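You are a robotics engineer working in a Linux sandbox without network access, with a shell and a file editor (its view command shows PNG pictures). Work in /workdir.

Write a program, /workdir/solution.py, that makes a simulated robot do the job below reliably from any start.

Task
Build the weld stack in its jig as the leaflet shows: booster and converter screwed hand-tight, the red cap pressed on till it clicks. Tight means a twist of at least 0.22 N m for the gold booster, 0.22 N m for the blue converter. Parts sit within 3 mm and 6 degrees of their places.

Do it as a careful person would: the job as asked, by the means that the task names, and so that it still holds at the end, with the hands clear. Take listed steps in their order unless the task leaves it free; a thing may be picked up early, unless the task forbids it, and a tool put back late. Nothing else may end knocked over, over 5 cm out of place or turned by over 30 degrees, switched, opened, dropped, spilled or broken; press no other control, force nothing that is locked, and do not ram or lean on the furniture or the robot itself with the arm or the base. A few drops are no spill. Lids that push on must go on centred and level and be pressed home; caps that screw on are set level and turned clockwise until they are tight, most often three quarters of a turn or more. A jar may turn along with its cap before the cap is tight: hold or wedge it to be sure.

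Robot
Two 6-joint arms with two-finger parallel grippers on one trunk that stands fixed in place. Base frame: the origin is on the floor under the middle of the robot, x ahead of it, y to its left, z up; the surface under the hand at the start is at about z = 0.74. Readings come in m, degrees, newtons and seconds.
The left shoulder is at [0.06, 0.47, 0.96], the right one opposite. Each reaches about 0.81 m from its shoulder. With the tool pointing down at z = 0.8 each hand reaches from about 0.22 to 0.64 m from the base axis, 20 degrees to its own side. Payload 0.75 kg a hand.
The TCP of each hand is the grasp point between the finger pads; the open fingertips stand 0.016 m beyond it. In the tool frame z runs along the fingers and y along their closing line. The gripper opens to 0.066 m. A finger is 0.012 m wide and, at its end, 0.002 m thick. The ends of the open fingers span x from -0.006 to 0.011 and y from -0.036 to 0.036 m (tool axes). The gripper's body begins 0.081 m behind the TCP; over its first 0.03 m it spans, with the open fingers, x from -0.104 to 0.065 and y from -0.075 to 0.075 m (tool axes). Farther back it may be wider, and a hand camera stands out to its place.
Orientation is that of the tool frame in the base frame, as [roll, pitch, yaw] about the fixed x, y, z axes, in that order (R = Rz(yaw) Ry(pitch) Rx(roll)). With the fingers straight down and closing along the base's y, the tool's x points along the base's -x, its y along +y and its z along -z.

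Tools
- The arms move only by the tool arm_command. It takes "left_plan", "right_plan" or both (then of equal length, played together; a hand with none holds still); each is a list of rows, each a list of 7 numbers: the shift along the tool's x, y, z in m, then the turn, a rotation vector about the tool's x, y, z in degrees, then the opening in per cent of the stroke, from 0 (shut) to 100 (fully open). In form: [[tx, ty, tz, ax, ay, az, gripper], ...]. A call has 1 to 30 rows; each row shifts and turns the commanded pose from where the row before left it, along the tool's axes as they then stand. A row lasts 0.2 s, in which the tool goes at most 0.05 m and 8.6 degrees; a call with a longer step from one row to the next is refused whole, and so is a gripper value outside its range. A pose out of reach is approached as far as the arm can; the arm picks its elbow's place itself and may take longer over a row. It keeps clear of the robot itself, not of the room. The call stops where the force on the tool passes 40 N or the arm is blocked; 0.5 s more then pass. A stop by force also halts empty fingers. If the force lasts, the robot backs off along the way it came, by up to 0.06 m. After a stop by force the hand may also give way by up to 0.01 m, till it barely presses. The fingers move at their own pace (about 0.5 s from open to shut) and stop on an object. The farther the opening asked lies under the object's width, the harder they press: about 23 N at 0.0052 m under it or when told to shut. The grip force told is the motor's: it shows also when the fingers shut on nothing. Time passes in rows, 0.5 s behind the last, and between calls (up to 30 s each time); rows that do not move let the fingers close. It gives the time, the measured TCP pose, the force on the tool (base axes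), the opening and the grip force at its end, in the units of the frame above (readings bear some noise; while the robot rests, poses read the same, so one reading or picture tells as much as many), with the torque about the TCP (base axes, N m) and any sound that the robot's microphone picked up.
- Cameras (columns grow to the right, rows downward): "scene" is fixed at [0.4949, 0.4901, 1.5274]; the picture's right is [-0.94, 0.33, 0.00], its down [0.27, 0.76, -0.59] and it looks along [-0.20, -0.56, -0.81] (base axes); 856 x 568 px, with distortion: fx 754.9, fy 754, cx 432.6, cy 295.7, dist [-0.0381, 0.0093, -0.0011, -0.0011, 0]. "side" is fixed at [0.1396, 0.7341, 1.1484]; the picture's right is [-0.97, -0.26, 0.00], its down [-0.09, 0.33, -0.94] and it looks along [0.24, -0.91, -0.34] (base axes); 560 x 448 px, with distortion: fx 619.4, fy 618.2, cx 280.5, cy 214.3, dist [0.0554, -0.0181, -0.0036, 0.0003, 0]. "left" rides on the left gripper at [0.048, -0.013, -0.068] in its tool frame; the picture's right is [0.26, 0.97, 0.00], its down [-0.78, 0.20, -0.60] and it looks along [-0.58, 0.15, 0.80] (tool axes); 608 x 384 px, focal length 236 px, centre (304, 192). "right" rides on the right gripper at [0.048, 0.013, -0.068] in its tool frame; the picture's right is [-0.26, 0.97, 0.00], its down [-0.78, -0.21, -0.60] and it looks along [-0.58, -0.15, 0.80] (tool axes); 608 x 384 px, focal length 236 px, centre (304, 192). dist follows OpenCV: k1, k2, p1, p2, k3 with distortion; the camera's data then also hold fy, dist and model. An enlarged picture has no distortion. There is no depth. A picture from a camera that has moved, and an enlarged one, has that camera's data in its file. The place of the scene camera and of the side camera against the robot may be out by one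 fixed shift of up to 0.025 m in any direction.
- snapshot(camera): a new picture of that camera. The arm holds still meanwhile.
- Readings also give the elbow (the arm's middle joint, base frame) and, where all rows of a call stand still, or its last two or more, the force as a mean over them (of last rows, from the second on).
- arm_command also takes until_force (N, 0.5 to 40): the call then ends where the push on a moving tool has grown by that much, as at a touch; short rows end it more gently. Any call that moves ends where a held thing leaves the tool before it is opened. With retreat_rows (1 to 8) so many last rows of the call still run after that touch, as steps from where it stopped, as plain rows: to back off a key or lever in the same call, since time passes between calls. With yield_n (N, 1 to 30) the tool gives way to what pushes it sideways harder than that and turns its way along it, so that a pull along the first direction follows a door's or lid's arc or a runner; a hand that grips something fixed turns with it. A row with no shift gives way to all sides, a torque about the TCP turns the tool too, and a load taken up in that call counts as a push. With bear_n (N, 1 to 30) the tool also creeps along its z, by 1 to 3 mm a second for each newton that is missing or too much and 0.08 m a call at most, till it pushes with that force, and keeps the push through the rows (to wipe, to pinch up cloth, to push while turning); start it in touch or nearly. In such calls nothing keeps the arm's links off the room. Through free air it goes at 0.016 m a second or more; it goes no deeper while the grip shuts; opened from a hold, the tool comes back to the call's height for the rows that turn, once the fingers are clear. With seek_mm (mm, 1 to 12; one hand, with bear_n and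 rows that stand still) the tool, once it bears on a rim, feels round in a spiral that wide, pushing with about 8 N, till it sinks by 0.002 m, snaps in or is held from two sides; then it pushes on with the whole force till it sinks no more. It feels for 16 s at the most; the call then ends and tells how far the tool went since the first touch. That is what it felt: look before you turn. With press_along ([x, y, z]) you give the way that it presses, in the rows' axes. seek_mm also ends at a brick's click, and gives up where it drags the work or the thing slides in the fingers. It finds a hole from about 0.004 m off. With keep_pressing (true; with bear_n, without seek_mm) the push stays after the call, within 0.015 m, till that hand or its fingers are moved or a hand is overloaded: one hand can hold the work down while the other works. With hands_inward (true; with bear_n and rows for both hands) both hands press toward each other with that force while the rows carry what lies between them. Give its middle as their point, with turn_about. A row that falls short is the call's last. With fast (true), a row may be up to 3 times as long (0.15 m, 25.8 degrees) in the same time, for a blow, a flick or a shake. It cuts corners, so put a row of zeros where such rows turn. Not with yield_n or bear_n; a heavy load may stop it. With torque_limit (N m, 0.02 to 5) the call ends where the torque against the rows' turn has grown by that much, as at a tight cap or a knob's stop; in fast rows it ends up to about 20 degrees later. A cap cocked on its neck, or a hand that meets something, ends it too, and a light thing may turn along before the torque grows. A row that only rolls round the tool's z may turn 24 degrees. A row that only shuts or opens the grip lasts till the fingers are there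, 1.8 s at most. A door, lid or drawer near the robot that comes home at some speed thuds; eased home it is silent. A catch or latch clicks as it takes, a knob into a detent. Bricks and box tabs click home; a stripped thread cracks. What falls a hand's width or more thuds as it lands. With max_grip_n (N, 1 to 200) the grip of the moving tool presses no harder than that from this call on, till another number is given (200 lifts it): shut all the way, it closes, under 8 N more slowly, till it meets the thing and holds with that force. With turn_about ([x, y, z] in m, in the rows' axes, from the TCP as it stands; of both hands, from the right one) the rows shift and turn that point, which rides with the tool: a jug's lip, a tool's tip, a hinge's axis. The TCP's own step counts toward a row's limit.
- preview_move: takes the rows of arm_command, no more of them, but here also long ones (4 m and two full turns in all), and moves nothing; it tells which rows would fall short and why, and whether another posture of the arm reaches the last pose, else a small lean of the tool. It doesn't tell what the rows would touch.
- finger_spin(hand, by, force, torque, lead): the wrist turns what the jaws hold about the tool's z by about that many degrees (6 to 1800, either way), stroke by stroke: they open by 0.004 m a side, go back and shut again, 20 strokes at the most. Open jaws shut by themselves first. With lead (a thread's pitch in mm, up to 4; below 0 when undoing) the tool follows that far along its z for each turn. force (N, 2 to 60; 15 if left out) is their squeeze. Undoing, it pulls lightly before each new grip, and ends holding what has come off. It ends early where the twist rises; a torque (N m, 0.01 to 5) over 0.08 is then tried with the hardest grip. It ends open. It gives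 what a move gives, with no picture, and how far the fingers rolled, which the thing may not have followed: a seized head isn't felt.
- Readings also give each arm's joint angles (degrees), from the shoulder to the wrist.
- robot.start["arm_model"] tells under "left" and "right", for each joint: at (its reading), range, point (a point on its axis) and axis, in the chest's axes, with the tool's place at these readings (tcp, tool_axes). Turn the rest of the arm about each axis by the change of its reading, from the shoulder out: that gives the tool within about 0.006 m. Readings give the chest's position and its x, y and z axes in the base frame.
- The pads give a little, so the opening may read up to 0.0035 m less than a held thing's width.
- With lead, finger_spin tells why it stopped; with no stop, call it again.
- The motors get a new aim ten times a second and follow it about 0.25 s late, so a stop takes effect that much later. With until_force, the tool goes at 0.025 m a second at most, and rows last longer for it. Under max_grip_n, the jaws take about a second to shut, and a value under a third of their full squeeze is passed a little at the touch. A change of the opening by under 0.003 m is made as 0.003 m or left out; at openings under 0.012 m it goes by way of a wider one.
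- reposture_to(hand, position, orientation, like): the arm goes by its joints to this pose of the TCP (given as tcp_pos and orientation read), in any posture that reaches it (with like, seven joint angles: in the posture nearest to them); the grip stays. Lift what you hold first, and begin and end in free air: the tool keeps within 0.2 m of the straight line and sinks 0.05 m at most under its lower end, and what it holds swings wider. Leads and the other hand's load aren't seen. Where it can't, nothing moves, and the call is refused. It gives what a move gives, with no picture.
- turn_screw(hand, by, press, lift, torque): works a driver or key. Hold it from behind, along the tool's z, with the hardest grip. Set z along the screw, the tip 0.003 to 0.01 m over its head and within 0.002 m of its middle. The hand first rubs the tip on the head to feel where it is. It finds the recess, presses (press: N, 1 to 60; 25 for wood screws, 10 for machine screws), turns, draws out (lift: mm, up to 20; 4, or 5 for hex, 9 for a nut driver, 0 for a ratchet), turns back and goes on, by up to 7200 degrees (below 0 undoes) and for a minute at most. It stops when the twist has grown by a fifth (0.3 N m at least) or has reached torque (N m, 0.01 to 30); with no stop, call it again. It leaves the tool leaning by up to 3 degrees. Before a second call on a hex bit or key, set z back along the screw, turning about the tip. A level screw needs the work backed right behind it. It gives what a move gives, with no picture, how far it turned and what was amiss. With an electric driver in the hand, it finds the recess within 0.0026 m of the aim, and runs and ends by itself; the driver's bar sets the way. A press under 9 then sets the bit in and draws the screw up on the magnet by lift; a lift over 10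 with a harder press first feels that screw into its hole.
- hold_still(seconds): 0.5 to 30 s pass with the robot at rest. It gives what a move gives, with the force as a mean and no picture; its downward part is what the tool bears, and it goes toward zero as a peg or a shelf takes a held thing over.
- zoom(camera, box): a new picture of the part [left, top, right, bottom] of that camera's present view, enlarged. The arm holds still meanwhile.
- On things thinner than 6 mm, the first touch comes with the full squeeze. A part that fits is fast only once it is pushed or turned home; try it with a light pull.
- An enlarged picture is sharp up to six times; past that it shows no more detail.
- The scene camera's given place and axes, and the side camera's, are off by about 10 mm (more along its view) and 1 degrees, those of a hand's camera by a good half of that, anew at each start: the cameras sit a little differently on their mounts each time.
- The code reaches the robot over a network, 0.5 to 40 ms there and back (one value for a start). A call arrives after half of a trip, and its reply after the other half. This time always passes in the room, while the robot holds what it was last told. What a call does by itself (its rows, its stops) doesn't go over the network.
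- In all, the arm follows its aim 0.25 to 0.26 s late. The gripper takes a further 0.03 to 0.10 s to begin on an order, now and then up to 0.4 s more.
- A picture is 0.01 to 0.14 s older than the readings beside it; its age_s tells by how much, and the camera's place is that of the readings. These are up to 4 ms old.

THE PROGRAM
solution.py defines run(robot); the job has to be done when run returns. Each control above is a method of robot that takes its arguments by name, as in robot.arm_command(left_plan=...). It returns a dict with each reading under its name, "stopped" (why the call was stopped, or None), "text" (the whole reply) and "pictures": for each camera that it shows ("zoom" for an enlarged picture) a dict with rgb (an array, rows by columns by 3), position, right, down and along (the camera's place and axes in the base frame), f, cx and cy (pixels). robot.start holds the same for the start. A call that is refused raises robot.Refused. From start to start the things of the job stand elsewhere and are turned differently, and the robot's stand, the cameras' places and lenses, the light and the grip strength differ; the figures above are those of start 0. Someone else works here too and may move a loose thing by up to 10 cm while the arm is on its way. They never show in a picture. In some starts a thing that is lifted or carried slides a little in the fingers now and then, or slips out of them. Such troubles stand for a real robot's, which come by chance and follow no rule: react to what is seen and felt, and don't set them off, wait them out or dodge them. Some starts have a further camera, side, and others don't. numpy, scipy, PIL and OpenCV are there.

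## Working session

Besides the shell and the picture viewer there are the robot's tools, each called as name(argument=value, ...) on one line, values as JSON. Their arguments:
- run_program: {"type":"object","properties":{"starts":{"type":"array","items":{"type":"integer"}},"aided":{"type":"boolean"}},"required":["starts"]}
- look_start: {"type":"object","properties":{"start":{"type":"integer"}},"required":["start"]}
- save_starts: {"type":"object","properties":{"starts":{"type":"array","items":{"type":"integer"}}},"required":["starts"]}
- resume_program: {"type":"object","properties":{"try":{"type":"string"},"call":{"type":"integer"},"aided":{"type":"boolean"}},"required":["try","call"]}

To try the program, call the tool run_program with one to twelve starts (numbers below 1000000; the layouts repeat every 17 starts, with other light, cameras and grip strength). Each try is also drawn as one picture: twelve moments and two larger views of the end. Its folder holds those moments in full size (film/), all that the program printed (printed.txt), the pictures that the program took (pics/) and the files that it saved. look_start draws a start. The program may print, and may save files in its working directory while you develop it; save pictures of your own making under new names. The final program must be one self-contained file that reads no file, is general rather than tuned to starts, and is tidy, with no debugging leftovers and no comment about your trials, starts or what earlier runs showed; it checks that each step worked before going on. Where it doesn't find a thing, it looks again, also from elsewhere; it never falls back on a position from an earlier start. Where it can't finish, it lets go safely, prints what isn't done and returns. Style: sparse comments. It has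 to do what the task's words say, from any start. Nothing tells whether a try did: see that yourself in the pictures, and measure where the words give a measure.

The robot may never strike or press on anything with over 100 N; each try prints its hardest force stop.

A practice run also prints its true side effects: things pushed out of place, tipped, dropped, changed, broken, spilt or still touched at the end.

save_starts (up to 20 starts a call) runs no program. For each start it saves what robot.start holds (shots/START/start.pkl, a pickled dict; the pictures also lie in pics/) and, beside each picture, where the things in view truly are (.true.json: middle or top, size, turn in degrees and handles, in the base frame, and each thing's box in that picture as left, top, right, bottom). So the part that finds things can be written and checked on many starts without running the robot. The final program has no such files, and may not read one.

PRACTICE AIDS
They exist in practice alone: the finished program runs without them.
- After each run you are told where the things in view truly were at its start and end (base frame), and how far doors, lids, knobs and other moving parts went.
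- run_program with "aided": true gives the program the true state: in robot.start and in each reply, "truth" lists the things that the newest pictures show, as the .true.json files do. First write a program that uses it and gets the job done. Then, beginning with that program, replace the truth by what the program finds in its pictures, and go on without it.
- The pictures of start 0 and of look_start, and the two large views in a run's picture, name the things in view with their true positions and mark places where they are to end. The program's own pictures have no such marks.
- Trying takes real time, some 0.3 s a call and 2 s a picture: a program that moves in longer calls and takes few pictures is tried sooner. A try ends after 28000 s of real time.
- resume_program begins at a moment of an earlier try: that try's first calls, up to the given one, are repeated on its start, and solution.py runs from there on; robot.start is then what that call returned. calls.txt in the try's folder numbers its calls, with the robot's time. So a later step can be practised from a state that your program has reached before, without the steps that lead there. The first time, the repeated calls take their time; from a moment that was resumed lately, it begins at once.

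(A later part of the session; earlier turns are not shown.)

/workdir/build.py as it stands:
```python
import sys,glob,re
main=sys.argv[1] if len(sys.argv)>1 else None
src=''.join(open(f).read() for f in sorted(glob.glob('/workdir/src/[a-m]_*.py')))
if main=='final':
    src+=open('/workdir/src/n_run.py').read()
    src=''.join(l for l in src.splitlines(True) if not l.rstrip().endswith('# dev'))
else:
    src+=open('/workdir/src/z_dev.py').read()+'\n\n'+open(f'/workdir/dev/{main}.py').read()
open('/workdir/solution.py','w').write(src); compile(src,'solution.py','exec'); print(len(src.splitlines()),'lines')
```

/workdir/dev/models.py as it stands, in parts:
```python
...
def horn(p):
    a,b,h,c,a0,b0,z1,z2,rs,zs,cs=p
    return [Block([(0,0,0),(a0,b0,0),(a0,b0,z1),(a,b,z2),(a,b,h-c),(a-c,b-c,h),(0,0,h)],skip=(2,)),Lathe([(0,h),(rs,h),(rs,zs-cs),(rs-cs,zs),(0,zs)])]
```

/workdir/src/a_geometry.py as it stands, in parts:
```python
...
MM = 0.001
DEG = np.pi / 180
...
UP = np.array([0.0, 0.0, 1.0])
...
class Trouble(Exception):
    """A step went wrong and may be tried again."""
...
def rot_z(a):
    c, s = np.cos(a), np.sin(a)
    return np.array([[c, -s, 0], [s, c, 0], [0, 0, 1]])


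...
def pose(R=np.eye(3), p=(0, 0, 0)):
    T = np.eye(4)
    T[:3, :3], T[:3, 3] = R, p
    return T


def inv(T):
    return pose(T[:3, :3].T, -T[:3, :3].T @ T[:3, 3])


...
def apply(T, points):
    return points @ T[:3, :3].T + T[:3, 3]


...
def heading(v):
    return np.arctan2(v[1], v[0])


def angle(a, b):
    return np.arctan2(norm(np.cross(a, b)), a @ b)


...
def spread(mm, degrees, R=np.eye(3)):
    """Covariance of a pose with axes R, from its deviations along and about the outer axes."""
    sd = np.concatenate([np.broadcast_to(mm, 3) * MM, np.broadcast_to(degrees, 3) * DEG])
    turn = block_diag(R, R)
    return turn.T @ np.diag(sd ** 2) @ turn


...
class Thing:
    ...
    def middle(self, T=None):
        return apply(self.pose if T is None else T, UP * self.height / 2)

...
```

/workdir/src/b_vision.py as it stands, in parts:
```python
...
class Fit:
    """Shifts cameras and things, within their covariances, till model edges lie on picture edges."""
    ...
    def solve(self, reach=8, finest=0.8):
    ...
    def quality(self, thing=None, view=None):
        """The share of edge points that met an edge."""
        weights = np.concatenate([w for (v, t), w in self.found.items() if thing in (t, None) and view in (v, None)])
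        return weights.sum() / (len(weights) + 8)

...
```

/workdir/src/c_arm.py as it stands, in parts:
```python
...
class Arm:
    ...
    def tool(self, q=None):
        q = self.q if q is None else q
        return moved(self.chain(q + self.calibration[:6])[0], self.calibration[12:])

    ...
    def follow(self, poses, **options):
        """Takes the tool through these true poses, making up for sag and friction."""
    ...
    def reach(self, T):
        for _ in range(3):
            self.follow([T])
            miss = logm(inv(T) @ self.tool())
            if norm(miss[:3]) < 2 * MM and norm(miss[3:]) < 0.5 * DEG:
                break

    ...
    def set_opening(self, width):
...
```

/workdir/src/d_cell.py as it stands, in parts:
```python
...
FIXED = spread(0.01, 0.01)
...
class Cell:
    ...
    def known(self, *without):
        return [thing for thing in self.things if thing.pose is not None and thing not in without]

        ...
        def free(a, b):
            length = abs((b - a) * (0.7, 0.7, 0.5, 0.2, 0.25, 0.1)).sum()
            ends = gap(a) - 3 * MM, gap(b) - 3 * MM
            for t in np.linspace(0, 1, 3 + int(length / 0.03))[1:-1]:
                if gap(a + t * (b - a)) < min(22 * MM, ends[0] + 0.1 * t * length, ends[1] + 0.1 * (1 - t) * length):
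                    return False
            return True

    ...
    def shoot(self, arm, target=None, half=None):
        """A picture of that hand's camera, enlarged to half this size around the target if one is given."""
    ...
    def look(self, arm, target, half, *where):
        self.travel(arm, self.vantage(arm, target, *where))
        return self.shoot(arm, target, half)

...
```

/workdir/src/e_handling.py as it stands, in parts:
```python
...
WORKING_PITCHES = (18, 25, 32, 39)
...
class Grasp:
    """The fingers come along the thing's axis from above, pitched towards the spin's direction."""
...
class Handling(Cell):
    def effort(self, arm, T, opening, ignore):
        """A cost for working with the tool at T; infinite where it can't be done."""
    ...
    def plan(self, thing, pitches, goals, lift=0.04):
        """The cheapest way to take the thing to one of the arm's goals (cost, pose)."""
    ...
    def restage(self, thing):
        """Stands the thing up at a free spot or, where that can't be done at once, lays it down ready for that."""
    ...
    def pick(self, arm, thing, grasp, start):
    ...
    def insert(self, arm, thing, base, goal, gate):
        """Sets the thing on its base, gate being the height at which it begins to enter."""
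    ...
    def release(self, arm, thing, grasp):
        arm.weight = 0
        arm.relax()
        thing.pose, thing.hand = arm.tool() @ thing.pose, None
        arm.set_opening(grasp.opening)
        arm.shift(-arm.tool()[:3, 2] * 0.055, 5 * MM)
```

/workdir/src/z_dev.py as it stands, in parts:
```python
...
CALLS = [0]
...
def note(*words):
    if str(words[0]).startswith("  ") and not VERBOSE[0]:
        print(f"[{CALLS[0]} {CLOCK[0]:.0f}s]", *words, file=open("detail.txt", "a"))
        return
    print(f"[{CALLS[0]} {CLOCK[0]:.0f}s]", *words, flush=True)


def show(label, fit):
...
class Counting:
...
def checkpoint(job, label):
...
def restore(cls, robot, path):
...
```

resume_program(try="033_start0", call=417)

```text
start 0: the program ran to its end; ended at 687 s after 199 calls; force stops 0; side effects: stack booster is still touched; picture: runs/035_start0/film.png
truly, at the start (base frame, m): silver horn middle [0.361, 0.04, 0.778], turned 89.0 degrees; copper washer middle [0.545, 0.14, 0.756], turned -84.0 degrees; black mounting ring middle [0.323, 0.185, 0.747], turned 24.0 degrees; copper washer middle [0.551, 0.082, 0.756], turned -84.0 degrees; gold booster middle [0.548, -0.131, 0.761], turned -93.0 degrees; blue converter middle [0.45, -0.147, 0.761], turned 111.0 degrees; red dust cap middle [0.361, -0.085, 0.748], turned 89.0 degrees; washer holder middle [0.548, 0.111, 0.749], turned -84.0 degrees; leaflet middle [0.71, -0.041, 0.873], turned -87.0 degrees
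truly, at the end (base frame, m): silver horn middle [0.465, -0.01, 0.789], turned 89.0 degrees; copper washer middle [0.465, -0.01, 0.815], turned -78.0 degrees; black mounting ring middle [0.323, 0.185, 0.747], turned 24.0 degrees; copper washer middle [0.551, 0.082, 0.756], turned -84.0 degrees; gold booster middle [0.465, -0.01, 0.857], turned -77.0 degrees; blue converter middle [0.45, -0.147, 0.761], turned 111.0 degrees; red dust cap middle [0.361, -0.085, 0.748], turned 89.0 degrees; washer holder middle [0.548, 0.111, 0.749], turned -84.0 degrees; leaflet middle [0.71, -0.041, 0.873], turned -87.0 degrees
7.3  2.5] tz 0.06 0.06 open 0.0332 None []
[583 652s] turn [ 0.6931 -0.3448  3.3592] az 8.5 F [-4.3 -5.8  0.9] tz 0.06 0.06 open 0.0332 None []
[584 653s] turn [ 0.8348 -0.8747  3.1506] az 4.0 F [-3.7 -6.4  0.3] tz 0.08 0.08 open 0.0332 None []
[585 654s] turn [ 0.4884 -0.7097  3.1618] az -1.6 F [-3.8 -6.4  0.1] tz 0.09 0.10 open 0.0332 None []
[591 662s] screw | jig 0.69 horn 0.73 booster 0.67
[591 662s] height [ 0.0396 -0.3541  3.208 ] [-0.0001 -0.0076  1.    ]
[594 665s] turn [ 0.5292 -0.3576  3.1936] az 89.1 F [ 5.6  3.3 -0.3] tz 0.07 0.08 open 0.033 None []
[595 665s] turn [ 0.1993 -0.1188  3.1246] az 83.9 F [ 4.4  4.2 -0.3] tz 0.05 0.06 open 0.033 None []
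[596 666s] turn [ 0.0619 -0.1087  3.1195] az 78.8 F [ 6.3  5.1 -1.9] tz 0.04 0.05 open 0.033 None []
[597 667s] turn [ 0.1314 -0.4493  2.9406] az 73.2 F [ 6.8  5.9 -1.6] tz 0.10 0.11 open 0.033 None []
[598 668s] turn [ 0.2731 -0.3766  2.7772] az 68.7 F [4.7 2.6 0.6] tz 0.06 0.07 open 0.033 None []
[599 668s] turn [ 0.2607 -0.3554  2.7762] az 63.8 F [ 4.   3.1 -1. ] tz 0.04 0.05 open 0.033 None []
[600 669s] turn [ 0.2215 -0.4201  2.7756] az 58.6 F [6.2 4.7 0.5] tz 0.04 0.05 open 0.033 None []
[601 670s] turn [ 0.365  -0.1973  2.6276] az 53.3 F [ 3.5  4.4 -0.8] tz 0.02 0.02 open 0.033 None []
[602 671s] turn [ 0.3244 -0.0801  2.6579] az 48.2 F [ 3.3  2.6 -0.7] tz 0.03 0.03 open 0.033 None []
[603 672s] turn [ 0.2356 -0.5013  2.8699] az 43.3 F [-2.7 -2.5  0. ] tz 0.08 0.08 open 0.033 None []
[604 672s] turn [ 0.3188 -0.4919  2.9258] az 38.7 F [-4.5 -4.8  0.9] tz 0.02 0.02 open 0.033 None []
[605 673s] turn [ 0.4634 -0.3362  2.7697] az 33.6 F [-2.8 -4.7  2.3] tz 0.07 0.07 open 0.033 None []
[606 674s] turn [ 0.5085 -0.2729  2.9256] az 28.7 F [-3.4 -3.9  1.5] tz 0.06 0.06 open 0.033 None []
[607 674s] turn [ 0.8198 -0.1985  2.6626] az 23.0 F [-4.6 -7.   2.5] tz 0.03 0.03 open 0.033 None []
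[608 675s] turn [ 0.9483 -0.4256  2.5721] az 18.0 F [-3.9 -6.4 -0.3] tz 0.06 0.06 open 0.033 None []
[609 676s] turn [ 0.5086 -0.4464  2.5613] az 13.4 F [-3.3 -4.6  0.1] tz 0.05 0.05 open 0.033 None []
[610 677s] turn [ 0.3274 -0.3347  2.6047] az 7.7 F [-4.  -6.6 -0.4] tz 0.05 0.06 open 0.033 None []
[611 678s] turn [ 0.4448 -0.5741  2.6341] az 4.0 F [-4.1 -5.8  0.4] tz 0.08 0.08 open 0.033 None []
[612 678s] turn [ 0.3926 -0.3937  2.4751] az -1.5 F [-4.1 -5.5  0.8] tz 0.09 0.09 open 0.033 None []
[617 685s] screw | jig 0.69 horn 0.72 booster 0.68
[617 685s] height [ 0.0339 -0.2748  2.8169] [ 0.0011 -0.0077  1.    ]
```

```bash
cd /workdir && cut -c1-150 runs/035_start0/printed.txt | tail -n +14 | head -100
```

```text
[421 507s] turn [-0.4043  1.2586  6.684 ] az 43.5 F [-4.9 -4.8  0.8] tz 0.04 0.05 open 0.0334 None []
[422 508s] turn [-0.64    0.9137  6.6238] az 38.1 F [-4.4 -3.5  0.2] tz 0.04 0.05 open 0.0334 None []
[423 508s] turn [-0.0531  0.5107  6.3173] az 33.4 F [-4.3 -4.7  1.4] tz 0.04 0.05 open 0.0334 None []
[424 509s] turn [0.2924 0.4026 6.2209] az 28.1 F [-4.7 -4.5  2.3] tz 0.04 0.05 open 0.0332 None []
[425 510s] turn [0.3669 0.3145 6.1236] az 23.1 F [-3.5 -5.4  2.9] tz 0.08 0.09 open 0.0332 None []
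[426 510s] turn [0.3984 0.1153 6.0496] az 18.5 F [-4.1 -4.5  2.1] tz 0.04 0.05 open 0.0332 None []
[427 511s] turn [0.2686 0.2172 6.0603] az 12.7 F [-4.3 -5.4  2.1] tz 0.06 0.07 open 0.0332 None []
[428 512s] turn [ 0.3002 -0.4291  6.1497] az 8.4 F [-4.6 -5.5  0.4] tz 0.07 0.08 open 0.0332 None []
[429 513s] turn [-0.1509  0.2021  6.114 ] az 3.0 F [-4.1 -6.4  0.1] tz 0.06 0.08 open 0.0332 None []
[434 520s] screw | jig 0.67 horn 0.75 booster 0.69
[434 520s] height [-0.2784 -0.2787  4.9648] [ 0.0031 -0.007   1.    ]
[437 523s] turn [-0.1034 -0.2518  4.894 ] az 88.8 F [ 6.6  4.5 -0.7] tz 0.11 0.13 open 0.0332 None []
[438 524s] turn [-0.5984 -0.3332  4.8257] az 83.4 F [7.3 5.6 1.1] tz 0.09 0.11 open 0.0332 None []
[439 524s] turn [-0.5016 -0.56    4.8193] az 78.6 F [ 5.7  4.5 -0.8] tz 0.09 0.11 open 0.0332 None []
[440 525s] turn [-0.1931 -0.1947  4.8166] az 73.6 F [ 5.9  4.7 -0.3] tz 0.08 0.10 open 0.0332 None []
[441 526s] turn [-0.3377  0.3016  4.6455] az 68.8 F [ 4.9  4.1 -0.1] tz 0.06 0.07 open 0.0332 None []
[442 527s] turn [-0.2855  0.4265  4.722 ] az 63.3 F [ 5.4  5.7 -0.1] tz 0.03 0.04 open 0.0332 None []
[443 528s] turn [0.0611 0.4973 4.6728] az 58.6 F [ 6.5  3.9 -0.4] tz 0.07 0.09 open 0.0332 None []
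[444 528s] turn [0.0128 0.6553 4.6482] az 52.6 F [ 4.2  5.2 -0.4] tz 0.03 0.04 open 0.0332 None []
[445 529s] turn [-0.0009  0.6716  4.7035] az 48.3 F [-0.4 -2.5 -0.5] tz 0.02 0.02 open 0.0332 None []
[446 530s] turn [-0.5005  0.3336  4.8092] az 43.1 F [-3.  -3.3  1.1] tz 0.03 0.03 open 0.0332 None []
[447 530s] turn [-0.387   0.4076  4.7888] az 38.2 F [-3.1 -4.7  0.4] tz 0.03 0.03 open 0.0332 None []
[448 531s] turn [0.0202 1.162  4.643 ] az 33.3 F [-3.1 -4.5  2.1] tz 0.09 0.09 open 0.0332 None []
[449 532s] turn [1.1003 1.3267 4.7992] az 28.2 F [-2.3 -3.2  1.8] tz 0.09 0.09 open 0.0332 None []
[450 533s] turn [1.1374 1.3127 4.7225] az 23.4 F [-3.  -4.6  1.9] tz 0.07 0.07 open 0.0332 None []
[451 534s] turn [1.3126 1.3547 4.7588] az 17.8 F [-5.2 -6.4  1.4] tz 0.08 0.08 open 0.0332 None []
[452 534s] turn [1.2068 1.2669 4.7087] az 13.5 F [-3.4 -5.7  0.9] tz 0.07 0.07 open 0.0332 None []
[453 535s] turn [1.1623 1.2554 4.5867] az 8.3 F [-3.2 -6.5  0.9] tz 0.08 0.08 open 0.0332 None []
[454 536s] turn [1.5436 0.8915 4.6338] az 3.6 F [-3.8 -7.1  2.1] tz 0.09 0.09 open 0.0332 None []
[455 536s] turn [1.5693 1.1619 4.4515] az -1.7 F [-5.5 -7.7  3.2] tz 0.11 0.11 open 0.0332 None []
[460 543s] screw | jig 0.70 horn 0.72 booster 0.69
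[460 543s] height [-0.0126 -0.3478  4.8295] [ 0.0011 -0.0071  1.    ]
[463 546s] turn [-0.0596 -0.2056  4.6504] az 89.1 F [4.9 4.  0.5] tz 0.08 0.09 open 0.033 None []
[464 547s] turn [0.2807 0.1125 4.6528] az 83.9 F [4.7 3.2 0.4] tz 0.07 0.08 open 0.033 None []
[465 548s] turn [0.518  0.4241 4.6945] az 78.7 F [2.8 2.7 1.8] tz 0.06 0.06 open 0.033 None []
[466 548s] turn [0.5159 0.7357 4.7378] az 73.8 F [3.8 3.2 0.1] tz 0.08 0.08 open 0.033 None []
[467 549s] turn [0.8679 0.7293 4.6316] az 68.6 F [3.3 1.9 0.2] tz 0.08 0.08 open 0.033 None []
[468 550s] turn [0.8305 0.47   4.5893] az 63.2 F [ 3.4  2.8 -0.2] tz 0.08 0.08 open 0.033 None []
[469 551s] turn [1.1058 0.45   4.6052] az 58.6 F [4.  2.3 1.1] tz 0.01 0.01 open 0.033 None []
[470 552s] turn [1.0459 0.8622 4.6655] az 53.7 F [3.6 3.  0.1] tz 0.03 0.03 open 0.033 None []
[471 552s] turn [1.0949 0.8055 4.6361] az 48.3 F [ 2.6  3.6 -2. ] tz 0.05 0.05 open 0.033 None []
[472 553s] turn [0.978  0.4751 4.4165] az 43.4 F [ 0.6  1.9 -5.2] tz 0.01 0.01 open 0.033 None []
[473 554s] turn [ 1.6896 -0.2248  4.9246] az 38.5 F [-5.8 -5.6  1.5] tz 0.04 0.03 open 0.033 None []
[474 555s] turn [1.6518 0.0251 4.9239] az 33.4 F [-5.  -6.3 -0.7] tz 0.07 0.07 open 0.033 None []
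[475 555s] turn [ 1.709  -0.2026  4.8827] az 28.4 F [-4.8 -5.5 -0.2] tz 0.08 0.08 open 0.033 None []
[476 556s] turn [ 1.8055 -0.2408  4.6014] az 23.4 F [-5.3 -6.4  0.9] tz 0.09 0.09 open 0.033 None []
[477 557s] turn [ 1.6585 -0.2729  4.6333] az 18.2 F [-5.3 -6.2  0.8] tz 0.05 0.05 open 0.033 None []
[478 558s] turn [ 1.9653 -0.4331  4.5681] az 13.2 F [-4.3 -6.4 -0.3] tz 0.07 0.07 open 0.033 None []
[479 558s] turn [ 1.9275 -0.4108  4.4782] az 8.1 F [-3.7 -5.1  0.2] tz 0.04 0.04 open 0.033 None []
[480 559s] turn [ 2.2268 -0.662   4.6602] az 3.5 F [-4.  -6.6 -0.7] tz 0.04 0.04 open 0.033 None []
[481 560s] turn [ 1.66   -0.6055  4.6126] az -1.6 F [-3.7 -5.7  0.2] tz 0.05 0.05 open 0.033 None []
[486 567s] screw | jig 0.63 horn 0.75 booster 0.69
[486 567s] height [-0.0392 -0.2703  4.4308] [ 0.0012 -0.0071  1.    ]
[489 570s] turn [-0.4617 -0.1116  4.2348] az 88.8 F [ 5.5  4.9 -0.3] tz 0.06 0.06 open 0.033 None []
[490 570s] turn [-0.3336 -0.0703  4.1417] az 83.8 F [5.7 4.4 0.6] tz 0.08 0.08 open 0.033 None []
[491 571s] turn [-0.2827 -0.1549  4.1057] az 78.9 F [5.1 3.9 0. ] tz 0.06 0.06 open 0.033 None []
[492 572s] turn [-0.1255 -0.1489  4.0044] az 73.9 F [3.9 3.6 0. ] tz 0.03 0.03 open 0.033 None []
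[493 573s] turn [-0.1518 -0.0868  4.0419] az 68.9 F [4.8 3.6 0.1] tz 0.07 0.07 open 0.033 None []
[494 573s] turn [-0.1115 -0.0613  3.9913] az 63.8 F [ 4.6  4.4 -0.3] tz 0.06 0.06 open 0.033 None []
[495 574s] turn [-0.0185  0.0109  4.0822] az 59.0 F [4.3 3.7 0.9] tz 0.03 0.03 open 0.033 None []
[496 575s] turn [-0.0353  0.0395  4.0277] az 53.7 F [4.8 5.4 0.5] tz 0.02 0.03 open 0.033 None []
[497 576s] turn [-0.3458  0.2547  3.7079] az 48.7 F [3.2 2.7 0.3] tz 0.01 0.01 open 0.033 None []
[498 577s] turn [-0.5747  0.1574  3.8733] az 43.5 F [ 0.3 -0.5 -4.6] tz 0.03 0.03 open 0.033 None []
[499 577s] turn [-1.0814 -0.809   4.1081] az 38.4 F [-3.2 -4.   0. ] tz 0.07 0.07 open 0.033 None []
[500 578s] turn [-0.7415 -0.4593  3.899 ] az 33.2 F [-3.8 -6.1  1.1] tz 0.03 0.03 open 0.033 None []
[501 579s] turn [-0.4675 -0.3193  3.9395] az 28.6 F [-4.9 -6.7 -0.5] tz 0.09 0.09 open 0.033 None []
[502 580s] turn [-0.6675 -0.2     3.8608] az 23.2 F [-4.3 -6.1  0.3] tz 0.07 0.07 open 0.033 None []
[503 580s] turn [-0.514  -0.3116  3.8941] az 18.4 F [-3.6 -5.6  0.3] tz 0.07 0.07 open 0.033 None []
[504 581s] turn [-0.778  -0.1445  3.8687] az 12.9 F [-3.9 -6.4 -0.5] tz 0.09 0.09 open 0.033 None []
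[505 582s] turn [-0.5398 -0.0363  3.7096] az 8.1 F [-4.6 -6.1  0.8] tz 0.10 0.10 open 0.033 None []
[506 582s] turn [-0.6921  0.0505  3.7023] az 3.1 F [-3.3 -6.2  0.8] tz 0.11 0.12 open 0.033 None []
[507 583s] turn [-0.3113  0.0105  3.6324] az -1.8 F [-4.9 -7.   0. ] tz 0.07 0.07 open 0.033 None []
[512 590s] screw | jig 0.69 horn 0.72 booster 0.68
[512 590s] height [ 0.0225 -0.4285  4.2298] [ 0.0006 -0.0076  1.    ]
[515 593s] turn [0.6706 0.301  3.8285] az 89.3 F [3.6 3.7 0.3] tz 0.07 0.08 open 0.033 None []
[516 594s] turn [0.7573 0.5484 3.8252] az 84.1 F [4.6 2.6 0. ] tz 0.08 0.08 open 0.033 None []
[517 595s] turn [0.6451 0.9841 4.0326] az 78.7 F [ 4.1  4.1 -1.3] tz 0.08 0.08 open 0.033 None []
[518 595s] turn [0.9657 0.9727 3.9024] az 74.2 F [ 3.4  3.4 -1.2] tz 0.04 0.04 open 0.033 None []
[519 596s] turn [0.3874 0.4818 4.0621] az 69.2 F [ 4.9  5.3 -1.5] tz 0.05 0.05 open 0.033 None []
[520 597s] turn [0.1425 0.2875 4.0218] az 63.4 F [ 4.7  5.1 -2.3] tz 0.07 0.07 open 0.033 None []
[521 598s] turn [0.3589 0.2683 3.8024] az 58.9 F [ 3.2  3.1 -1.4] tz 0.04 0.04 open 0.033 None []
[522 598s] turn [0.2124 0.0337 3.7527] az 53.7 F [ 4.6  3.7 -1. ] tz 0.06 0.06 open 0.033 None []
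[523 599s] turn [ 0.0027 -0.043   3.6711] az 48.6 F [ 3.2  2.9 -3.7] tz 0.00 -0.00 open 0.033 None []
[524 600s] turn [ 0.1353 -0.3504  3.781 ] az 43.5 F [-4.1 -4.9 -2.1] tz 0.04 0.04 open 0.033 None []
[525 601s] turn [ 0.6223 -0.3413  3.8054] az 39.0 F [-5.  -7.1  0.1] tz 0.05 0.05 open 0.033 None []
[526 601s] turn [ 0.4279 -0.3683  3.8709] az 33.7 F [-4.7 -6.1  0.7] tz 0.06 0.06 open 0.033 None []
[527 602s] turn [ 0.54   -0.2497  3.8238] az 28.7 F [-4.  -5.8 -0.3] tz 0.06 0.06 open 0.033 None []
[528 603s] turn [ 0.7439 -0.1865  3.8315] az 23.7 F [-5.  -5.7  1.5] tz 0.04 0.04 open 0.033 None []
[529 604s] turn [ 0.8731 -0.1041  3.7534] az 18.5 F [-5.6 -5.8  1. ] tz 0.08 0.08 open 0.033 None []
[530 604s] turn [ 0.8757 -0.0993  3.8452] az 14.0 F [-5.6 -5.9 -0.9] tz 0.06 0.06 open 0.033 None []
[531 605s] turn [ 0.9647 -0.3212  3.8697] az 8.8 F [-3.7 -6.6 -0.6] tz 0.09 0.09 open 0.033 None []
[532 606s] turn [ 0.5122 -0.4734  3.7374] az 3.5 F [-3.9 -5.6  0.2] tz 0.07 0.08 open 0.033 None []
[533 607s] turn [ 0.4056 -0.3698  3.6834] az -1.7 F [-1.7 -3.6  0.6] tz 0.02 0.02 open 0.033 None []
[538 613s] screw | jig 0.69 horn 0.73 booster 0.69
[538 613s] height [ 0.0134 -0.332   3.9242] [ 0.0007 -0.008   1.    ]
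[541 617s] turn [-0.463   0.122   4.0386] az 88.5 F [5.  3.2 0.4] tz 0.06 0.06 open 0.0332 None []
[542 617s] turn [-0.3243  0.0034  3.9199] az 84.0 F [5.  2.5 0.2] tz 0.05 0.05 open 0.0332 None []
[543 618s] turn [-0.1245 -0.0516  3.8936] az 79.2 F [ 4.6  3.2 -1.4] tz 0.06 0.06 open 0.0332 None []
[544 619s] turn [-0.251  -0.0533  3.9123] az 73.9 F [ 4.9  4.7 -0.7] tz 0.06 0.06 open 0.0332 None []
[545 620s] turn [-0.3211 -0.5488  3.759 ] az 68.8 F [ 6.2  4.8 -1. ] tz 0.05 0.06 open 0.0332 None []
```

```bash
cd /workdir; cat > dev/t3.py <<'EOF'
def run(robot):
    job=restore(Stack,Counting(robot),'/workdir/runs/033_start0/ck_420.pkl'); CALLS[0]=417
    arm=job.arms[0]; thing=job.booster; grasp=Grasp(thing,*job.grasp)
    seat=apply(job.horn.pose,UP*65.8*MM)
    def state(r,label):
        T=arm.tool(); F=np.array(r['right_force']); tau=arm.torque+np.cross(T[:3,3]-seat,F)
        note(label,((T@thing.pose)[:3,3]-seat)/MM,'az %.1f'%(heading(T[:3,2])/DEG),'F',F,'tz %.2f %.2f'%(arm.torque[2],tau[2]),'open',arm.opening,r['stopped'],[l for l in r['text'].split('\n') if 'sound' in l or 'heard' in l])
    def at(az,h): return pose(rot_z(az),seat+UP*h)@grasp.tool
    out=heading(seat-arm.shoulder)
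    az=heading(arm.tool()[:3,2]); arm.weight=0
    for stroke in range(24):
        h=((arm.tool()@inv(grasp.tool))[:3,3]-seat)[2]
        r=arm.follow([at(a,h-1.25*MM*(az-a)/2/np.pi) for a in np.linspace(az,out-45*DEG,20)[1:]],torque_limit=0.2)
        state(r,'stroke')
        az=heading(arm.tool()[:3,2])
        stopped=r['stopped'] or arm.torque[2]>0.2
        arm.set_opening(grasp.opening)
        arm.follow([at(a,h) for a in np.linspace(az,out+45*DEG,16)[1:]]); az=out+45*DEG
        arm.reach(at(az,h))
        thing.hand=None; thing.pose=pose(p=seat+UP*2*MM)
        view=job.shoot(arm,seat+UP*0.02,0.05)
        fit=Fit([view],{job.jig:FIXED,job.horn:spread(.2,(.1,.1,1)),thing:spread((.5,.5,3),(1,1,.1))},[]).solve(14); show('screw',fit)
        note('height',(fit.pose(thing)[:3,3]-seat)/MM, heading(fit.pose(job.horn)[:3,0])/DEG)
        arm.set_opening(0); thing.pose=inv(arm.tool())@fit.pose(thing); thing.hand=arm.name
        if stopped: break
    checkpoint(job,'near tight')
    for k in range(50):
        az-=1.0*DEG
        state(arm.follow([at(az,h)]),'turn')
EOF
python3 build.py t3
```

```text
1510 lines
```

resume_program(try="033_start0", call=417)

```text
start 0: the program ran to its end; ended at 791 s after 191 calls; force stops 0; side effects: stack booster is still touched; picture: runs/036_start0/film.png
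truly, at the start (base frame, m): silver horn middle [0.361, 0.04, 0.778], turned 89.0 degrees; copper washer middle [0.545, 0.14, 0.756], turned -84.0 degrees; black mounting ring middle [0.323, 0.185, 0.747], turned 24.0 degrees; copper washer middle [0.551, 0.082, 0.756], turned -84.0 degrees; gold booster middle [0.548, -0.131, 0.761], turned -93.0 degrees; blue converter middle [0.45, -0.147, 0.761], turned 111.0 degrees; red dust cap middle [0.361, -0.085, 0.748], turned 89.0 degrees; washer holder middle [0.548, 0.111, 0.749], turned -84.0 degrees; leaflet middle [0.71, -0.041, 0.873], turned -87.0 degrees
truly, at the end (base frame, m): silver horn middle [0.465, -0.01, 0.789], turned 89.0 degrees; copper washer middle [0.466, -0.01, 0.815], turned -79.0 degrees; black mounting ring middle [0.323, 0.185, 0.747], turned 24.0 degrees; copper washer middle [0.551, 0.082, 0.756], turned -84.0 degrees; gold booster middle [0.465, -0.01, 0.854], turned -98.0 degrees; blue converter middle [0.45, -0.147, 0.761], turned 111.0 degrees; red dust cap middle [0.361, -0.085, 0.748], turned 89.0 degrees; washer holder middle [0.548, 0.111, 0.749], turned -84.0 degrees; leaflet middle [0.71, -0.041, 0.873], turned -87.0 degrees
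 1.251  -0.3298 -0.0782] az 67.6 F [ 4.3  3.9 -1.3] tz 0.49 0.49 open 0.033 None []
[585 774s] turn [ 1.0599 -0.5605 -0.0555] az 66.8 F [6.9 5.6 1.4] tz 0.52 0.52 open 0.033 None []
[586 774s] turn [ 0.9412 -0.9782 -0.1075] az 65.8 F [6.6 4.1 0.8] tz 0.56 0.57 open 0.033 None []
[587 775s] turn [ 1.1691 -0.4031 -0.1107] az 64.6 F [ 4.5  4.5 -0.7] tz 0.43 0.43 open 0.033 None []
[588 776s] turn [ 1.0358 -0.6549 -0.0863] az 63.7 F [ 2.   0.8 -1.3] tz 0.43 0.43 open 0.0332 None []
[589 776s] turn [ 1.0251 -0.8467 -0.1703] az 62.0 F [ 4.4  2.9 -0.2] tz 0.44 0.44 open 0.0332 None []
[590 777s] turn [ 1.0491 -0.4192 -0.1255] az 61.6 F [ 4.4  4.6 -0.1] tz 0.41 0.41 open 0.0332 None []
[591 778s] turn [ 1.1588 -0.3621 -0.0527] az 60.6 F [4.6 6.1 0.1] tz 0.35 0.35 open 0.0332 None []
[592 779s] turn [ 1.0413 -0.7246  0.0142] az 58.8 F [ 3.7  3.1 -1.3] tz 0.34 0.34 open 0.0332 None []
[593 780s] turn [ 0.9407 -0.5946  0.3038] az 58.8 F [ 4.4  3.9 -3.8] tz 0.38 0.38 open 0.0332 None []
[594 780s] turn [ 1.0335 -0.3953  0.245 ] az 57.4 F [ 4.6  4.1 -0.1] tz 0.40 0.40 open 0.0332 None []
[595 781s] turn [ 1.0301 -0.5544  0.2629] az 56.3 F [ 2.1  1.5 -4.3] tz 0.32 0.32 open 0.0332 None []
[596 782s] turn [ 1.2817 -0.1465  0.3128] az 55.1 F [ 1.8  1.2 -0.1] tz 0.31 0.31 open 0.0332 None []
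[597 782s] turn [ 1.1303 -0.3724  0.3237] az 54.8 F [5.1 4.6 1.6] tz 0.28 0.28 open 0.0332 None []
[598 783s] turn [ 0.9241 -0.64    0.3231] az 53.2 F [ 4.3  4.2 -0.7] tz 0.29 0.29 open 0.033 None []
[599 784s] turn [ 0.8456 -0.5855  0.3054] az 52.2 F [ 4.5  4.2 -0.3] tz 0.24 0.24 open 0.033 None []
[600 785s] turn [ 0.8286 -0.7306  0.3944] az 51.6 F [-3.7 -4.3  1.1] tz 0.23 0.23 open 0.033 None []
[601 786s] turn [ 1.0146 -0.4385  0.3811] az 51.0 F [-6.  -6.5  2.1] tz 0.19 0.19 open 0.033 None []
[602 786s] turn [ 0.8367 -0.4667  0.3034] az 49.6 F [ 3.2  1.4 -0.7] tz 0.33 0.33 open 0.033 None []
[603 787s] turn [ 0.9288 -0.5486  0.3204] az 48.6 F [0.9 1.2 0. ] tz 0.32 0.32 open 0.033 None []
[604 788s] turn [ 0.6541 -0.9133  0.3088] az 47.7 F [1.3 0.6 0.5] tz 0.34 0.34 open 0.033 None []
[605 788s] turn [ 0.8058 -0.8412  0.2544] az 46.3 F [ 2.5  2.5 -0.8] tz 0.37 0.37 open 0.033 None []
[606 789s] turn [ 0.9091 -0.8882  0.4532] az 45.2 F [-1.9 -2.9 -0.7] tz 0.46 0.46 open 0.033 None []
[607 790s] turn [ 0.3522 -1.7415  0.6798] az 44.3 F [-4.  -4.8  0. ] tz 0.50 0.50 open 0.033 None []
[608 791s] turn [ 0.389  -1.6143  0.6006] az 43.6 F [ 2.5  1.3 -0.2] tz 0.53 0.53 open 0.033 None []
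```

```bash
cd /workdir && grep -v "screw |" runs/036_start0/printed.txt | cut -c1-250 
```

```text
[418 513s] stroke [-0.3553 -0.4653  6.1134] az 4.0 F [-4.  -5.4 -0.1] tz 0.08 0.09 open 0.0332 None []
[424 521s] height [-0.1908 -0.2546  4.9457] 89.86120241795696
[427 528s] stroke [ 0.7725 -0.586   4.746 ] az 3.4 F [-3.9 -6.  -0.2] tz 0.04 0.04 open 0.0332 None []
[432 534s] height [-0.0125 -0.2373  4.7276] 89.45266600842177
[435 541s] stroke [ 0.2512 -0.4308  4.4264] az 3.9 F [-3.9 -5.9  0.7] tz 0.08 0.08 open 0.0332 None []
[440 548s] height [ 0.0176 -0.3304  4.456 ] 89.58776514717941
[443 557s] stroke [ 1.0079 -0.2592  4.1003] az 3.7 F [-4.7 -6.6  1.4] tz 0.08 0.08 open 0.0332 None []
[449 565s] height [-0.027  -0.2831  4.102 ] 89.52834888268924
[452 571s] stroke [ 0.5061 -0.1036  3.7436] az 3.5 F [-3.8 -5.3  0.1] tz 0.02 0.02 open 0.0332 None []
[457 578s] height [-0.0298 -0.2624  3.8305] 89.47871799432585
[460 585s] stroke [-0.0092  0.0451  3.593 ] az 3.9 F [-3.9 -5.2 -0.7] tz 0.06 0.06 open 0.0332 None []
[465 592s] height [ 0.0157 -0.3138  3.5467] 89.47978724924437
[468 600s] stroke [0.5922 0.0264 3.0883] az 4.1 F [-3.8 -5.9  0.2] tz 0.06 0.07 open 0.0332 None []
[473 607s] height [-0.0248 -0.334   3.2211] 89.5019161928914
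[476 615s] stroke [-0.0735 -0.1055  2.7695] az 3.9 F [-3.7 -4.9  0. ] tz 0.05 0.06 open 0.0332 None []
[481 622s] height [-0.0197 -0.2651  2.988 ] 89.49670485023022
[484 629s] stroke [0.003  0.0812 2.2891] az 3.1 F [-4.2 -5.6 -0.7] tz 0.04 0.05 open 0.0332 None []
[489 636s] height [ 0.0057 -0.3191  2.5444] 89.4318484499898
[492 642s] stroke [-0.1402  0.0293  2.179 ] az 4.0 F [-2.2 -4.8 -0.3] tz 0.07 0.07 open 0.0332 None []
[497 650s] height [-0.0072 -0.2924  2.3506] 89.4226255588188
[500 658s] stroke [0.9722 0.6163 1.9703] az 3.6 F [-4.  -6.3  1. ] tz 0.05 0.05 open 0.0332 None []
[507 667s] height [ 0.0093 -0.2696  1.9628] 89.62262870335678
[510 674s] stroke [-0.2653 -0.4477  1.1643] az 3.0 F [-3.3 -5.8 -0.2] tz 0.08 0.08 open 0.0332 None []
[515 681s] height [-0.0931 -0.2444  1.5442] 89.36315562838091
[518 688s] stroke [-0.0811  0.477   1.1342] az 3.8 F [-3.6 -5.5 -0.4] tz 0.08 0.08 open 0.0332 None []
[523 696s] height [-0.0834 -0.1852  1.2609] 89.43551376852047
[526 702s] stroke [-0.3294  0.4378  0.8282] az 3.9 F [-4.7 -6.3  0.6] tz 0.08 0.08 open 0.033 None []
[531 709s] height [ 0.0623 -0.3244  1.005 ] 89.49300525580628
[534 716s] stroke [-0.5171 -0.3598  0.5241] az 4.0 F [-3.1 -5.6  0.2] tz 0.07 0.07 open 0.033 None []
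[539 723s] height [ 0.0305 -0.3857  0.6464] 89.48182881715952
[542 730s] stroke [-0.1715 -0.7783  0.3715] az 3.9 F [-3.  -5.8  0. ] tz 0.07 0.07 open 0.033 None []
[547 737s] height [-0.0275 -0.4425  0.3248] 89.41681148974418
[550 743s] stopped stopped in row 15 (right hand): the torque grew by the amount asked; the commanded pose is now the measured one
[550 743s] stroke [ 0.5244 -0.8377 -0.3893] az 26.8 F [1.4 1.5 4.1] tz -0.18 -0.18 open 0.033 stopped in row 15 (right hand): the torque grew by the amount asked; the commanded pose is now the measured one []
[556 750s] height [ 0.3246 -0.3047  0.238 ] 90.73445352594233
[558 753s] CHECKPOINT near tight 558
[559 754s] turn [ 0.3697 -0.2314  0.1678] az 93.0 F [-0.4 -1.1 -0.6] tz 0.07 0.07 open 0.033 None []
[560 755s] turn [0.624  0.0534 0.1147] az 92.1 F [3.8 2.8 1.7] tz 0.28 0.29 open 0.033 None []
[561 756s] turn [ 0.7202 -0.2476  0.0704] az 91.0 F [6.7 4.2 0.7] tz 0.47 0.48 open 0.033 None []
[562 756s] turn [ 0.9068 -0.0603  0.0686] az 89.8 F [ 5.1  3.  -0.8] tz 0.53 0.54 open 0.033 None []
[563 757s] turn [ 1.1021  0.1407 -0.07  ] az 88.5 F [ 6.3  4.4 -1.9] tz 0.46 0.47 open 0.033 None []
[564 758s] turn [ 0.9973 -0.1512  0.0044] az 87.4 F [ 6.2  3.9 -1.2] tz 0.58 0.59 open 0.0332 None []
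[565 758s] turn [ 1.1078  0.1648 -0.036 ] az 86.4 F [ 5.4  4.2 -1.1] tz 0.45 0.45 open 0.0332 None []
[566 759s] turn [ 1.1498  0.0741 -0.0279] az 85.1 F [ 6.8  5.4 -1.2] tz 0.48 0.49 open 0.0332 None []
[567 760s] turn [ 1.1601 -0.3976 -0.4197] az 84.6 F [ 4.2  2.3 -1. ] tz 0.43 0.44 open 0.0332 None []
[568 761s] turn [ 1.1942 -0.2103 -0.4211] az 83.4 F [ 6.2  4.4 -0.7] tz 0.43 0.44 open 0.0332 None []
[569 761s] turn [ 1.2585 -0.6452 -0.3784] az 82.2 F [ 6.2  5.9 -1.4] tz 0.44 0.45 open 0.0332 None []
[570 762s] turn [ 1.0898 -0.4235 -0.4005] az 81.4 F [ 6.7  6.  -2.4] tz 0.38 0.39 open 0.0332 None []
[571 763s] turn [ 0.9702 -0.8612 -0.3742] az 80.5 F [-0.2 -1.1 -4.3] tz 0.34 0.34 open 0.0332 None []
[572 764s] turn [ 0.862  -0.8729 -0.4368] az 79.6 F [ 4.4  3.2 -3. ] tz 0.40 0.41 open 0.0332 None []
[573 764s] turn [ 1.1013 -0.3454 -0.4741] az 78.7 F [ 4.2  3.5 -1. ] tz 0.30 0.31 open 0.0332 None []
[574 765s] turn [ 1.0667 -0.1892 -0.4083] az 77.6 F [ 5.7  5.1 -1.5] tz 0.30 0.31 open 0.033 None []
[575 766s] turn [ 0.9921 -0.0721 -0.3798] az 77.0 F [ 4.8  4.9 -2.1] tz 0.33 0.33 open 0.033 None []
[576 767s] turn [ 0.5839  0.422  -0.0598] az 76.3 F [ 4.9  3.8 -1.6] tz 0.25 0.25 open 0.033 None []
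[577 767s] turn [ 0.4878  0.5894 -0.0261] az 74.2 F [ 4.   2.5 -1.4] tz 0.26 0.26 open 0.033 None []
[578 768s] turn [ 0.4201  0.6537 -0.0116] az 73.7 F [ 6.6  5.4 -0.7] tz 0.26 0.26 open 0.033 None []
[579 769s] turn [ 0.7004  0.2886 -0.0644] az 73.1 F [ 4.5  4.  -2. ] tz 0.38 0.38 open 0.033 None []
[580 770s] turn [ 0.7987  0.1649 -0.0011] az 71.5 F [5.5 4.9 0.5] tz 0.37 0.37 open 0.033 None []
[581 770s] turn [ 0.8568  0.0028 -0.0217] az 70.3 F [5.7 6.  0.2] tz 0.45 0.45 open 0.033 None []
[582 771s] turn [ 1.2346  0.4843 -0.0321] az 69.4 F [3.8 3.5 0.5] tz 0.46 0.46 open 0.033 None []
[583 772s] turn [1.1616 0.1819 0.0328] az 68.1 F [ 5.1  4.1 -0.6] tz 0.40 0.40 open 0.033 None []
[584 773s] turn [ 1.251  -0.3298 -0.0782] az 67.6 F [ 4.3  3.9 -1.3] tz 0.49 0.49 open 0.033 None []
[585 774s] turn [ 1.0599 -0.5605 -0.0555] az 66.8 F [6.9 5.6 1.4] tz 0.52 0.52 open 0.033 None []
[586 774s] turn [ 0.9412 -0.9782 -0.1075] az 65.8 F [6.6 4.1 0.8] tz 0.56 0.57 open 0.033 None []
[587 775s] turn [ 1.1691 -0.4031 -0.1107] az 64.6 F [ 4.5  4.5 -0.7] tz 0.43 0.43 open 0.033 None []
[588 776s] turn [ 1.0358 -0.6549 -0.0863] az 63.7 F [ 2.   0.8 -1.3] tz 0.43 0.43 open 0.0332 None []
[589 776s] turn [ 1.0251 -0.8467 -0.1703] az 62.0 F [ 4.4  2.9 -0.2] tz 0.44 0.44 open 0.0332 None []
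[590 777s] turn [ 1.0491 -0.4192 -0.1255] az 61.6 F [ 4.4  4.6 -0.1] tz 0.41 0.41 open 0.0332 None []
[591 778s] turn [ 1.1588 -0.3621 -0.0527] az 60.6 F [4.6 6.1 0.1] tz 0.35 0.35 open 0.0332 None []
[592 779s] turn [ 1.0413 -0.7246  0.0142] az 58.8 F [ 3.7  3.1 -1.3] tz 0.34 0.34 open 0.0332 None []
[593 780s] turn [ 0.9407 -0.5946  0.3038] az 58.8 F [ 4.4  3.9 -3.8] tz 0.38 0.38 open 0.0332 None []
[594 780s] turn [ 1.0335 -0.3953  0.245 ] az 57.4 F [ 4.6  4.1 -0.1] tz 0.40 0.40 open 0.0332 None []
[595 781s] turn [ 1.0301 -0.5544  0.2629] az 56.3 F [ 2.1  1.5 -4.3] tz 0.32 0.32 open 0.0332 None []
[596 782s] turn [ 1.2817 -0.1465  0.3128] az 55.1 F [ 1.8  1.2 -0.1] tz 0.31 0.31 open 0.0332 None []
[597 782s] turn [ 1.1303 -0.3724  0.3237] az 54.8 F [5.1 4.6 1.6] tz 0.28 0.28 open 0.0332 None []
[598 783s] turn [ 0.9241 -0.64    0.3231] az 53.2 F [ 4.3  4.2 -0.7] tz 0.29 0.29 open 0.033 None []
[599 784s] turn [ 0.8456 -0.5855  0.3054] az 52.2 F [ 4.5  4.2 -0.3] tz 0.24 0.24 open 0.033 None []
[600 785s] turn [ 0.8286 -0.7306  0.3944] az 51.6 F [-3.7 -4.3  1.1] tz 0.23 0.23 open 0.033 None []
[601 786s] turn [ 1.0146 -0.4385  0.3811] az 51.0 F [-6.  -6.5  2.1] tz 0.19 0.19 open 0.033 None []
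[602 786s] turn [ 0.8367 -0.4667  0.3034] az 49.6 F [ 3.2  1.4 -0.7] tz 0.33 0.33 open 0.033 None []
[603 787s] turn [ 0.9288 -0.5486  0.3204] az 48.6 F [0.9 1.2 0. ] tz 0.32 0.32 open 0.033 None []
[604 788s] turn [ 0.6541 -0.9133  0.3088] az 47.7 F [1.3 0.6 0.5] tz 0.34 0.34 open 0.033 None []
[605 788s] turn [ 0.8058 -0.8412  0.2544] az 46.3 F [ 2.5  2.5 -0.8] tz 0.37 0.37 open 0.033 None []
[606 789s] turn [ 0.9091 -0.8882  0.4532] az 45.2 F [-1.9 -2.9 -0.7] tz 0.46 0.46 open 0.033 None []
[607 790s] turn [ 0.3522 -1.7415  0.6798] az 44.3 F [-4.  -4.8  0. ] tz 0.50 0.50 open 0.033 None []
[608 791s] turn [ 0.389  -1.6143  0.6006] az 43.6 F [ 2.5  1.3 -0.2] tz 0.53 0.53 open 0.033 None []
```

```bash
cd /workdir; cat > src/f_stack.py <<'EOF'


# ---------------------------------------------------------------- the stack

THREAD_PITCH = 1.25 * MM
TIGHT = 0.22


class Step:
    """A thing, what it goes on, its seat's height there and how far over the seat it begins to enter."""

    def __init__(self, thing, base, height, gate):
        self.thing, self.base, self.height, self.gate = thing, base, height * MM, gate * MM

    def seat(self):
        return pose(self.base.pose[:3, :3] if self.thing.turn else np.eye(3), apply(self.base.pose, UP * self.height))


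class Stack(Handling):

    def steps(self):
        return [Step(self.horn, self.jig, 9.7, 20), Step(self.washers[0], self.horn, 64, 12.8),
                Step(self.booster, self.horn, 65.8, 11), Step(self.ring, self.booster, 32.7, 31.2),
                Step(self.washers[1], self.booster, 63.9, 12.9), Step(self.converter, self.booster, 65.7, 11.1),
                Step(self.cap, self.converter, 64, 10.2)]

    def bring(self, step):
        """Takes the thing, standing it up first if need be, and sets it on its base. Returns arm and grasp."""
        thing = step.thing
        for _ in range(4):
            cost, *move = self.plan(thing, WORKING_PITCHES, lambda arm: [(0, step.seat())], step.gate + 0.041)
            if cost < np.inf:
                break
            self.restage(thing)
        else:
            raise Trouble(f"the {thing.name} can't be got into a grasp that reaches the stack")
        arm, grasp, start, goal = move
        note("bring", thing.name, round(cost, 2), arm.name, grasp.pitch, grasp.spin)  # dev
        self.pick(arm, thing, grasp, start)
        self.insert(arm, thing, step.base, goal, step.gate)
        return arm, grasp

    def gauge(self, step, views):
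        """Fits the thing on its base. Returns how high over its seat it is."""
        thing, base = step.thing, step.base
        doubts = {self.jig: FIXED, thing: spread((1, 1, 3), (1.5, 1.5, 1.5 if thing.turn else 0.1))}
        doubts.setdefault(base, spread((0.4, 0.4, 0.2), (0.2, 0.2, 0.7 if base.turn else 0.1)))
        fit = Fit(views, doubts, self.known(*doubts)).solve(14)
        show(f"gauge {thing.name}", fit)  # dev
        if fit.quality(thing) < 0.45:
            raise Trouble(f"the {thing.name} isn't on the {base.name}")
        thing.pose, base.pose = fit.pose(thing), fit.pose(base)
        off = (thing.pose - step.seat())[:3, 3]
        note("measured", (off / MM).round(2), "lean %.1f" % (angle(UP, thing.pose[:3, 2]) / DEG), thing.middle())  # dev
        return off[2]

    def measure(self, arm, step):
        thing = step.thing
        thing.pose = pose(rot_z(heading(thing.pose[:3, 0])), step.seat()[:3, 3])
        return self.gauge(step, [self.look(arm, thing.middle(), thing.size + 0.03, 0.17, swing, 42) for swing in (-35, 35)])

    def sweep(self, arm, step, grasp):
        """The bearings, clockwise, over which the hand can swing round the stack."""
        def fits(bearing):
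            T = pose(rot_z(bearing), step.seat()[:3, 3]) @ grasp.tool
            return self.effort(arm, T, grasp.opening, [step.thing, *self.built]) < limit

        outwards = heading(step.seat()[:3, 3] - arm.shoulder)
        for limit in (1.5, 3, 6, np.inf):
            sides = [list(itertools.takewhile(fits, outwards + np.arange(0, 50, 5) * DEG * way)) for way in (1, -1)]
            if sum(map(len, sides)) > 11:
                break
        return np.array(sides[0][::-1] + sides[1][1:])

    def twist(self, arm, step, angles, **options):
        """Swings the hand round the stack by these angles, clockwise, down the thread. Returns the torque."""
        axis, start = pose(p=step.seat()[:3, 3]), arm.tool()
        arm.follow([axis @ pose(rot_z(-a), -UP * THREAD_PITCH * a / (2 * np.pi)) @ inv(axis) @ start for a in angles],
                   **options)
        return arm.torque[2] + np.cross(arm.tool()[:3, 3] - axis[:3, 3], arm.force)[2]

    def screw(self, arm, step, grasp):
        """Turns the thing down stroke by stroke till it is tight."""
        thing, seat = step.thing, step.seat()[:3, 3]
        bearings = self.sweep(arm, step, grasp)
        arm.weight, free, stopped = 0, [], False
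        for stroke in range(60):
            room = (heading(arm.tool()[:3, 2]) - bearings[-1] + np.pi) % (2 * np.pi) - np.pi
            if stopped:
                start, torques = arm.tool(), []
                axis = pose(p=seat)
                for a in np.arange(1, 40) * DEG:
                    arm.follow([axis @ pose(rot_z(-a)) @ inv(axis) @ start])
                    torques.append(arm.torque[2])
                note("torques", np.round(torques, 2), "free", np.round(free, 2))  # dev
                return
            if room > 4 * DEG:
                free.append(self.twist(arm, step, np.linspace(0, room, 2 + int(room / (5 * DEG)))[1:], torque_limit=0.2))
                stopped = arm.aim is None
            thing.pose, thing.hand = arm.tool() @ thing.pose, None
            rise = thing.pose[2, 3] - seat[2]
            arm.set_opening(grasp.opening)
            now = bearings[-1] + (heading(arm.tool()[:3, 2]) - bearings[-1] + np.pi) % (2 * np.pi) - np.pi
            arm.follow([pose(rot_z(b), seat + UP * rise) @ grasp.tool for b in np.linspace(now, bearings[0], 16)[1:]])
            arm.reach(pose(rot_z(bearings[0]), seat + UP * rise) @ grasp.tool)
            thing.pose = pose(p=seat + UP * rise)
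            if stroke % 4 == 0 or stopped:
                self.gauge(step, [self.shoot(arm, seat + UP * 0.02, 0.05)])
            arm.set_opening(0)
            thing.pose, thing.hand = inv(arm.tool()) @ thing.pose, arm.name

    def fit_on(self, step):
        thing = step.thing
        arm, grasp = self.bring(step)
        if thing in (self.booster, self.converter):
            self.screw(arm, step, grasp)
        self.release(arm, thing, grasp)
        self.measure(arm, step)
        self.built.append(thing)
EOF
cat > dev/t4.py <<'EOF'
def run(robot):
    job=restore(Stack,Counting(robot),'/workdir/runs/033_start0/ck_302.pkl')
    for step in job.steps()[2:6]:
        job.fit_on(step); checkpoint(job,step.thing.name)
    step=job.steps()[6]
    arm,g=job.bring(step); job.grasp=(arm.name,g.pitch,g.spin); checkpoint(job,'cap on')
EOF
python3 build.py t4
```

```text
1569 lines
```

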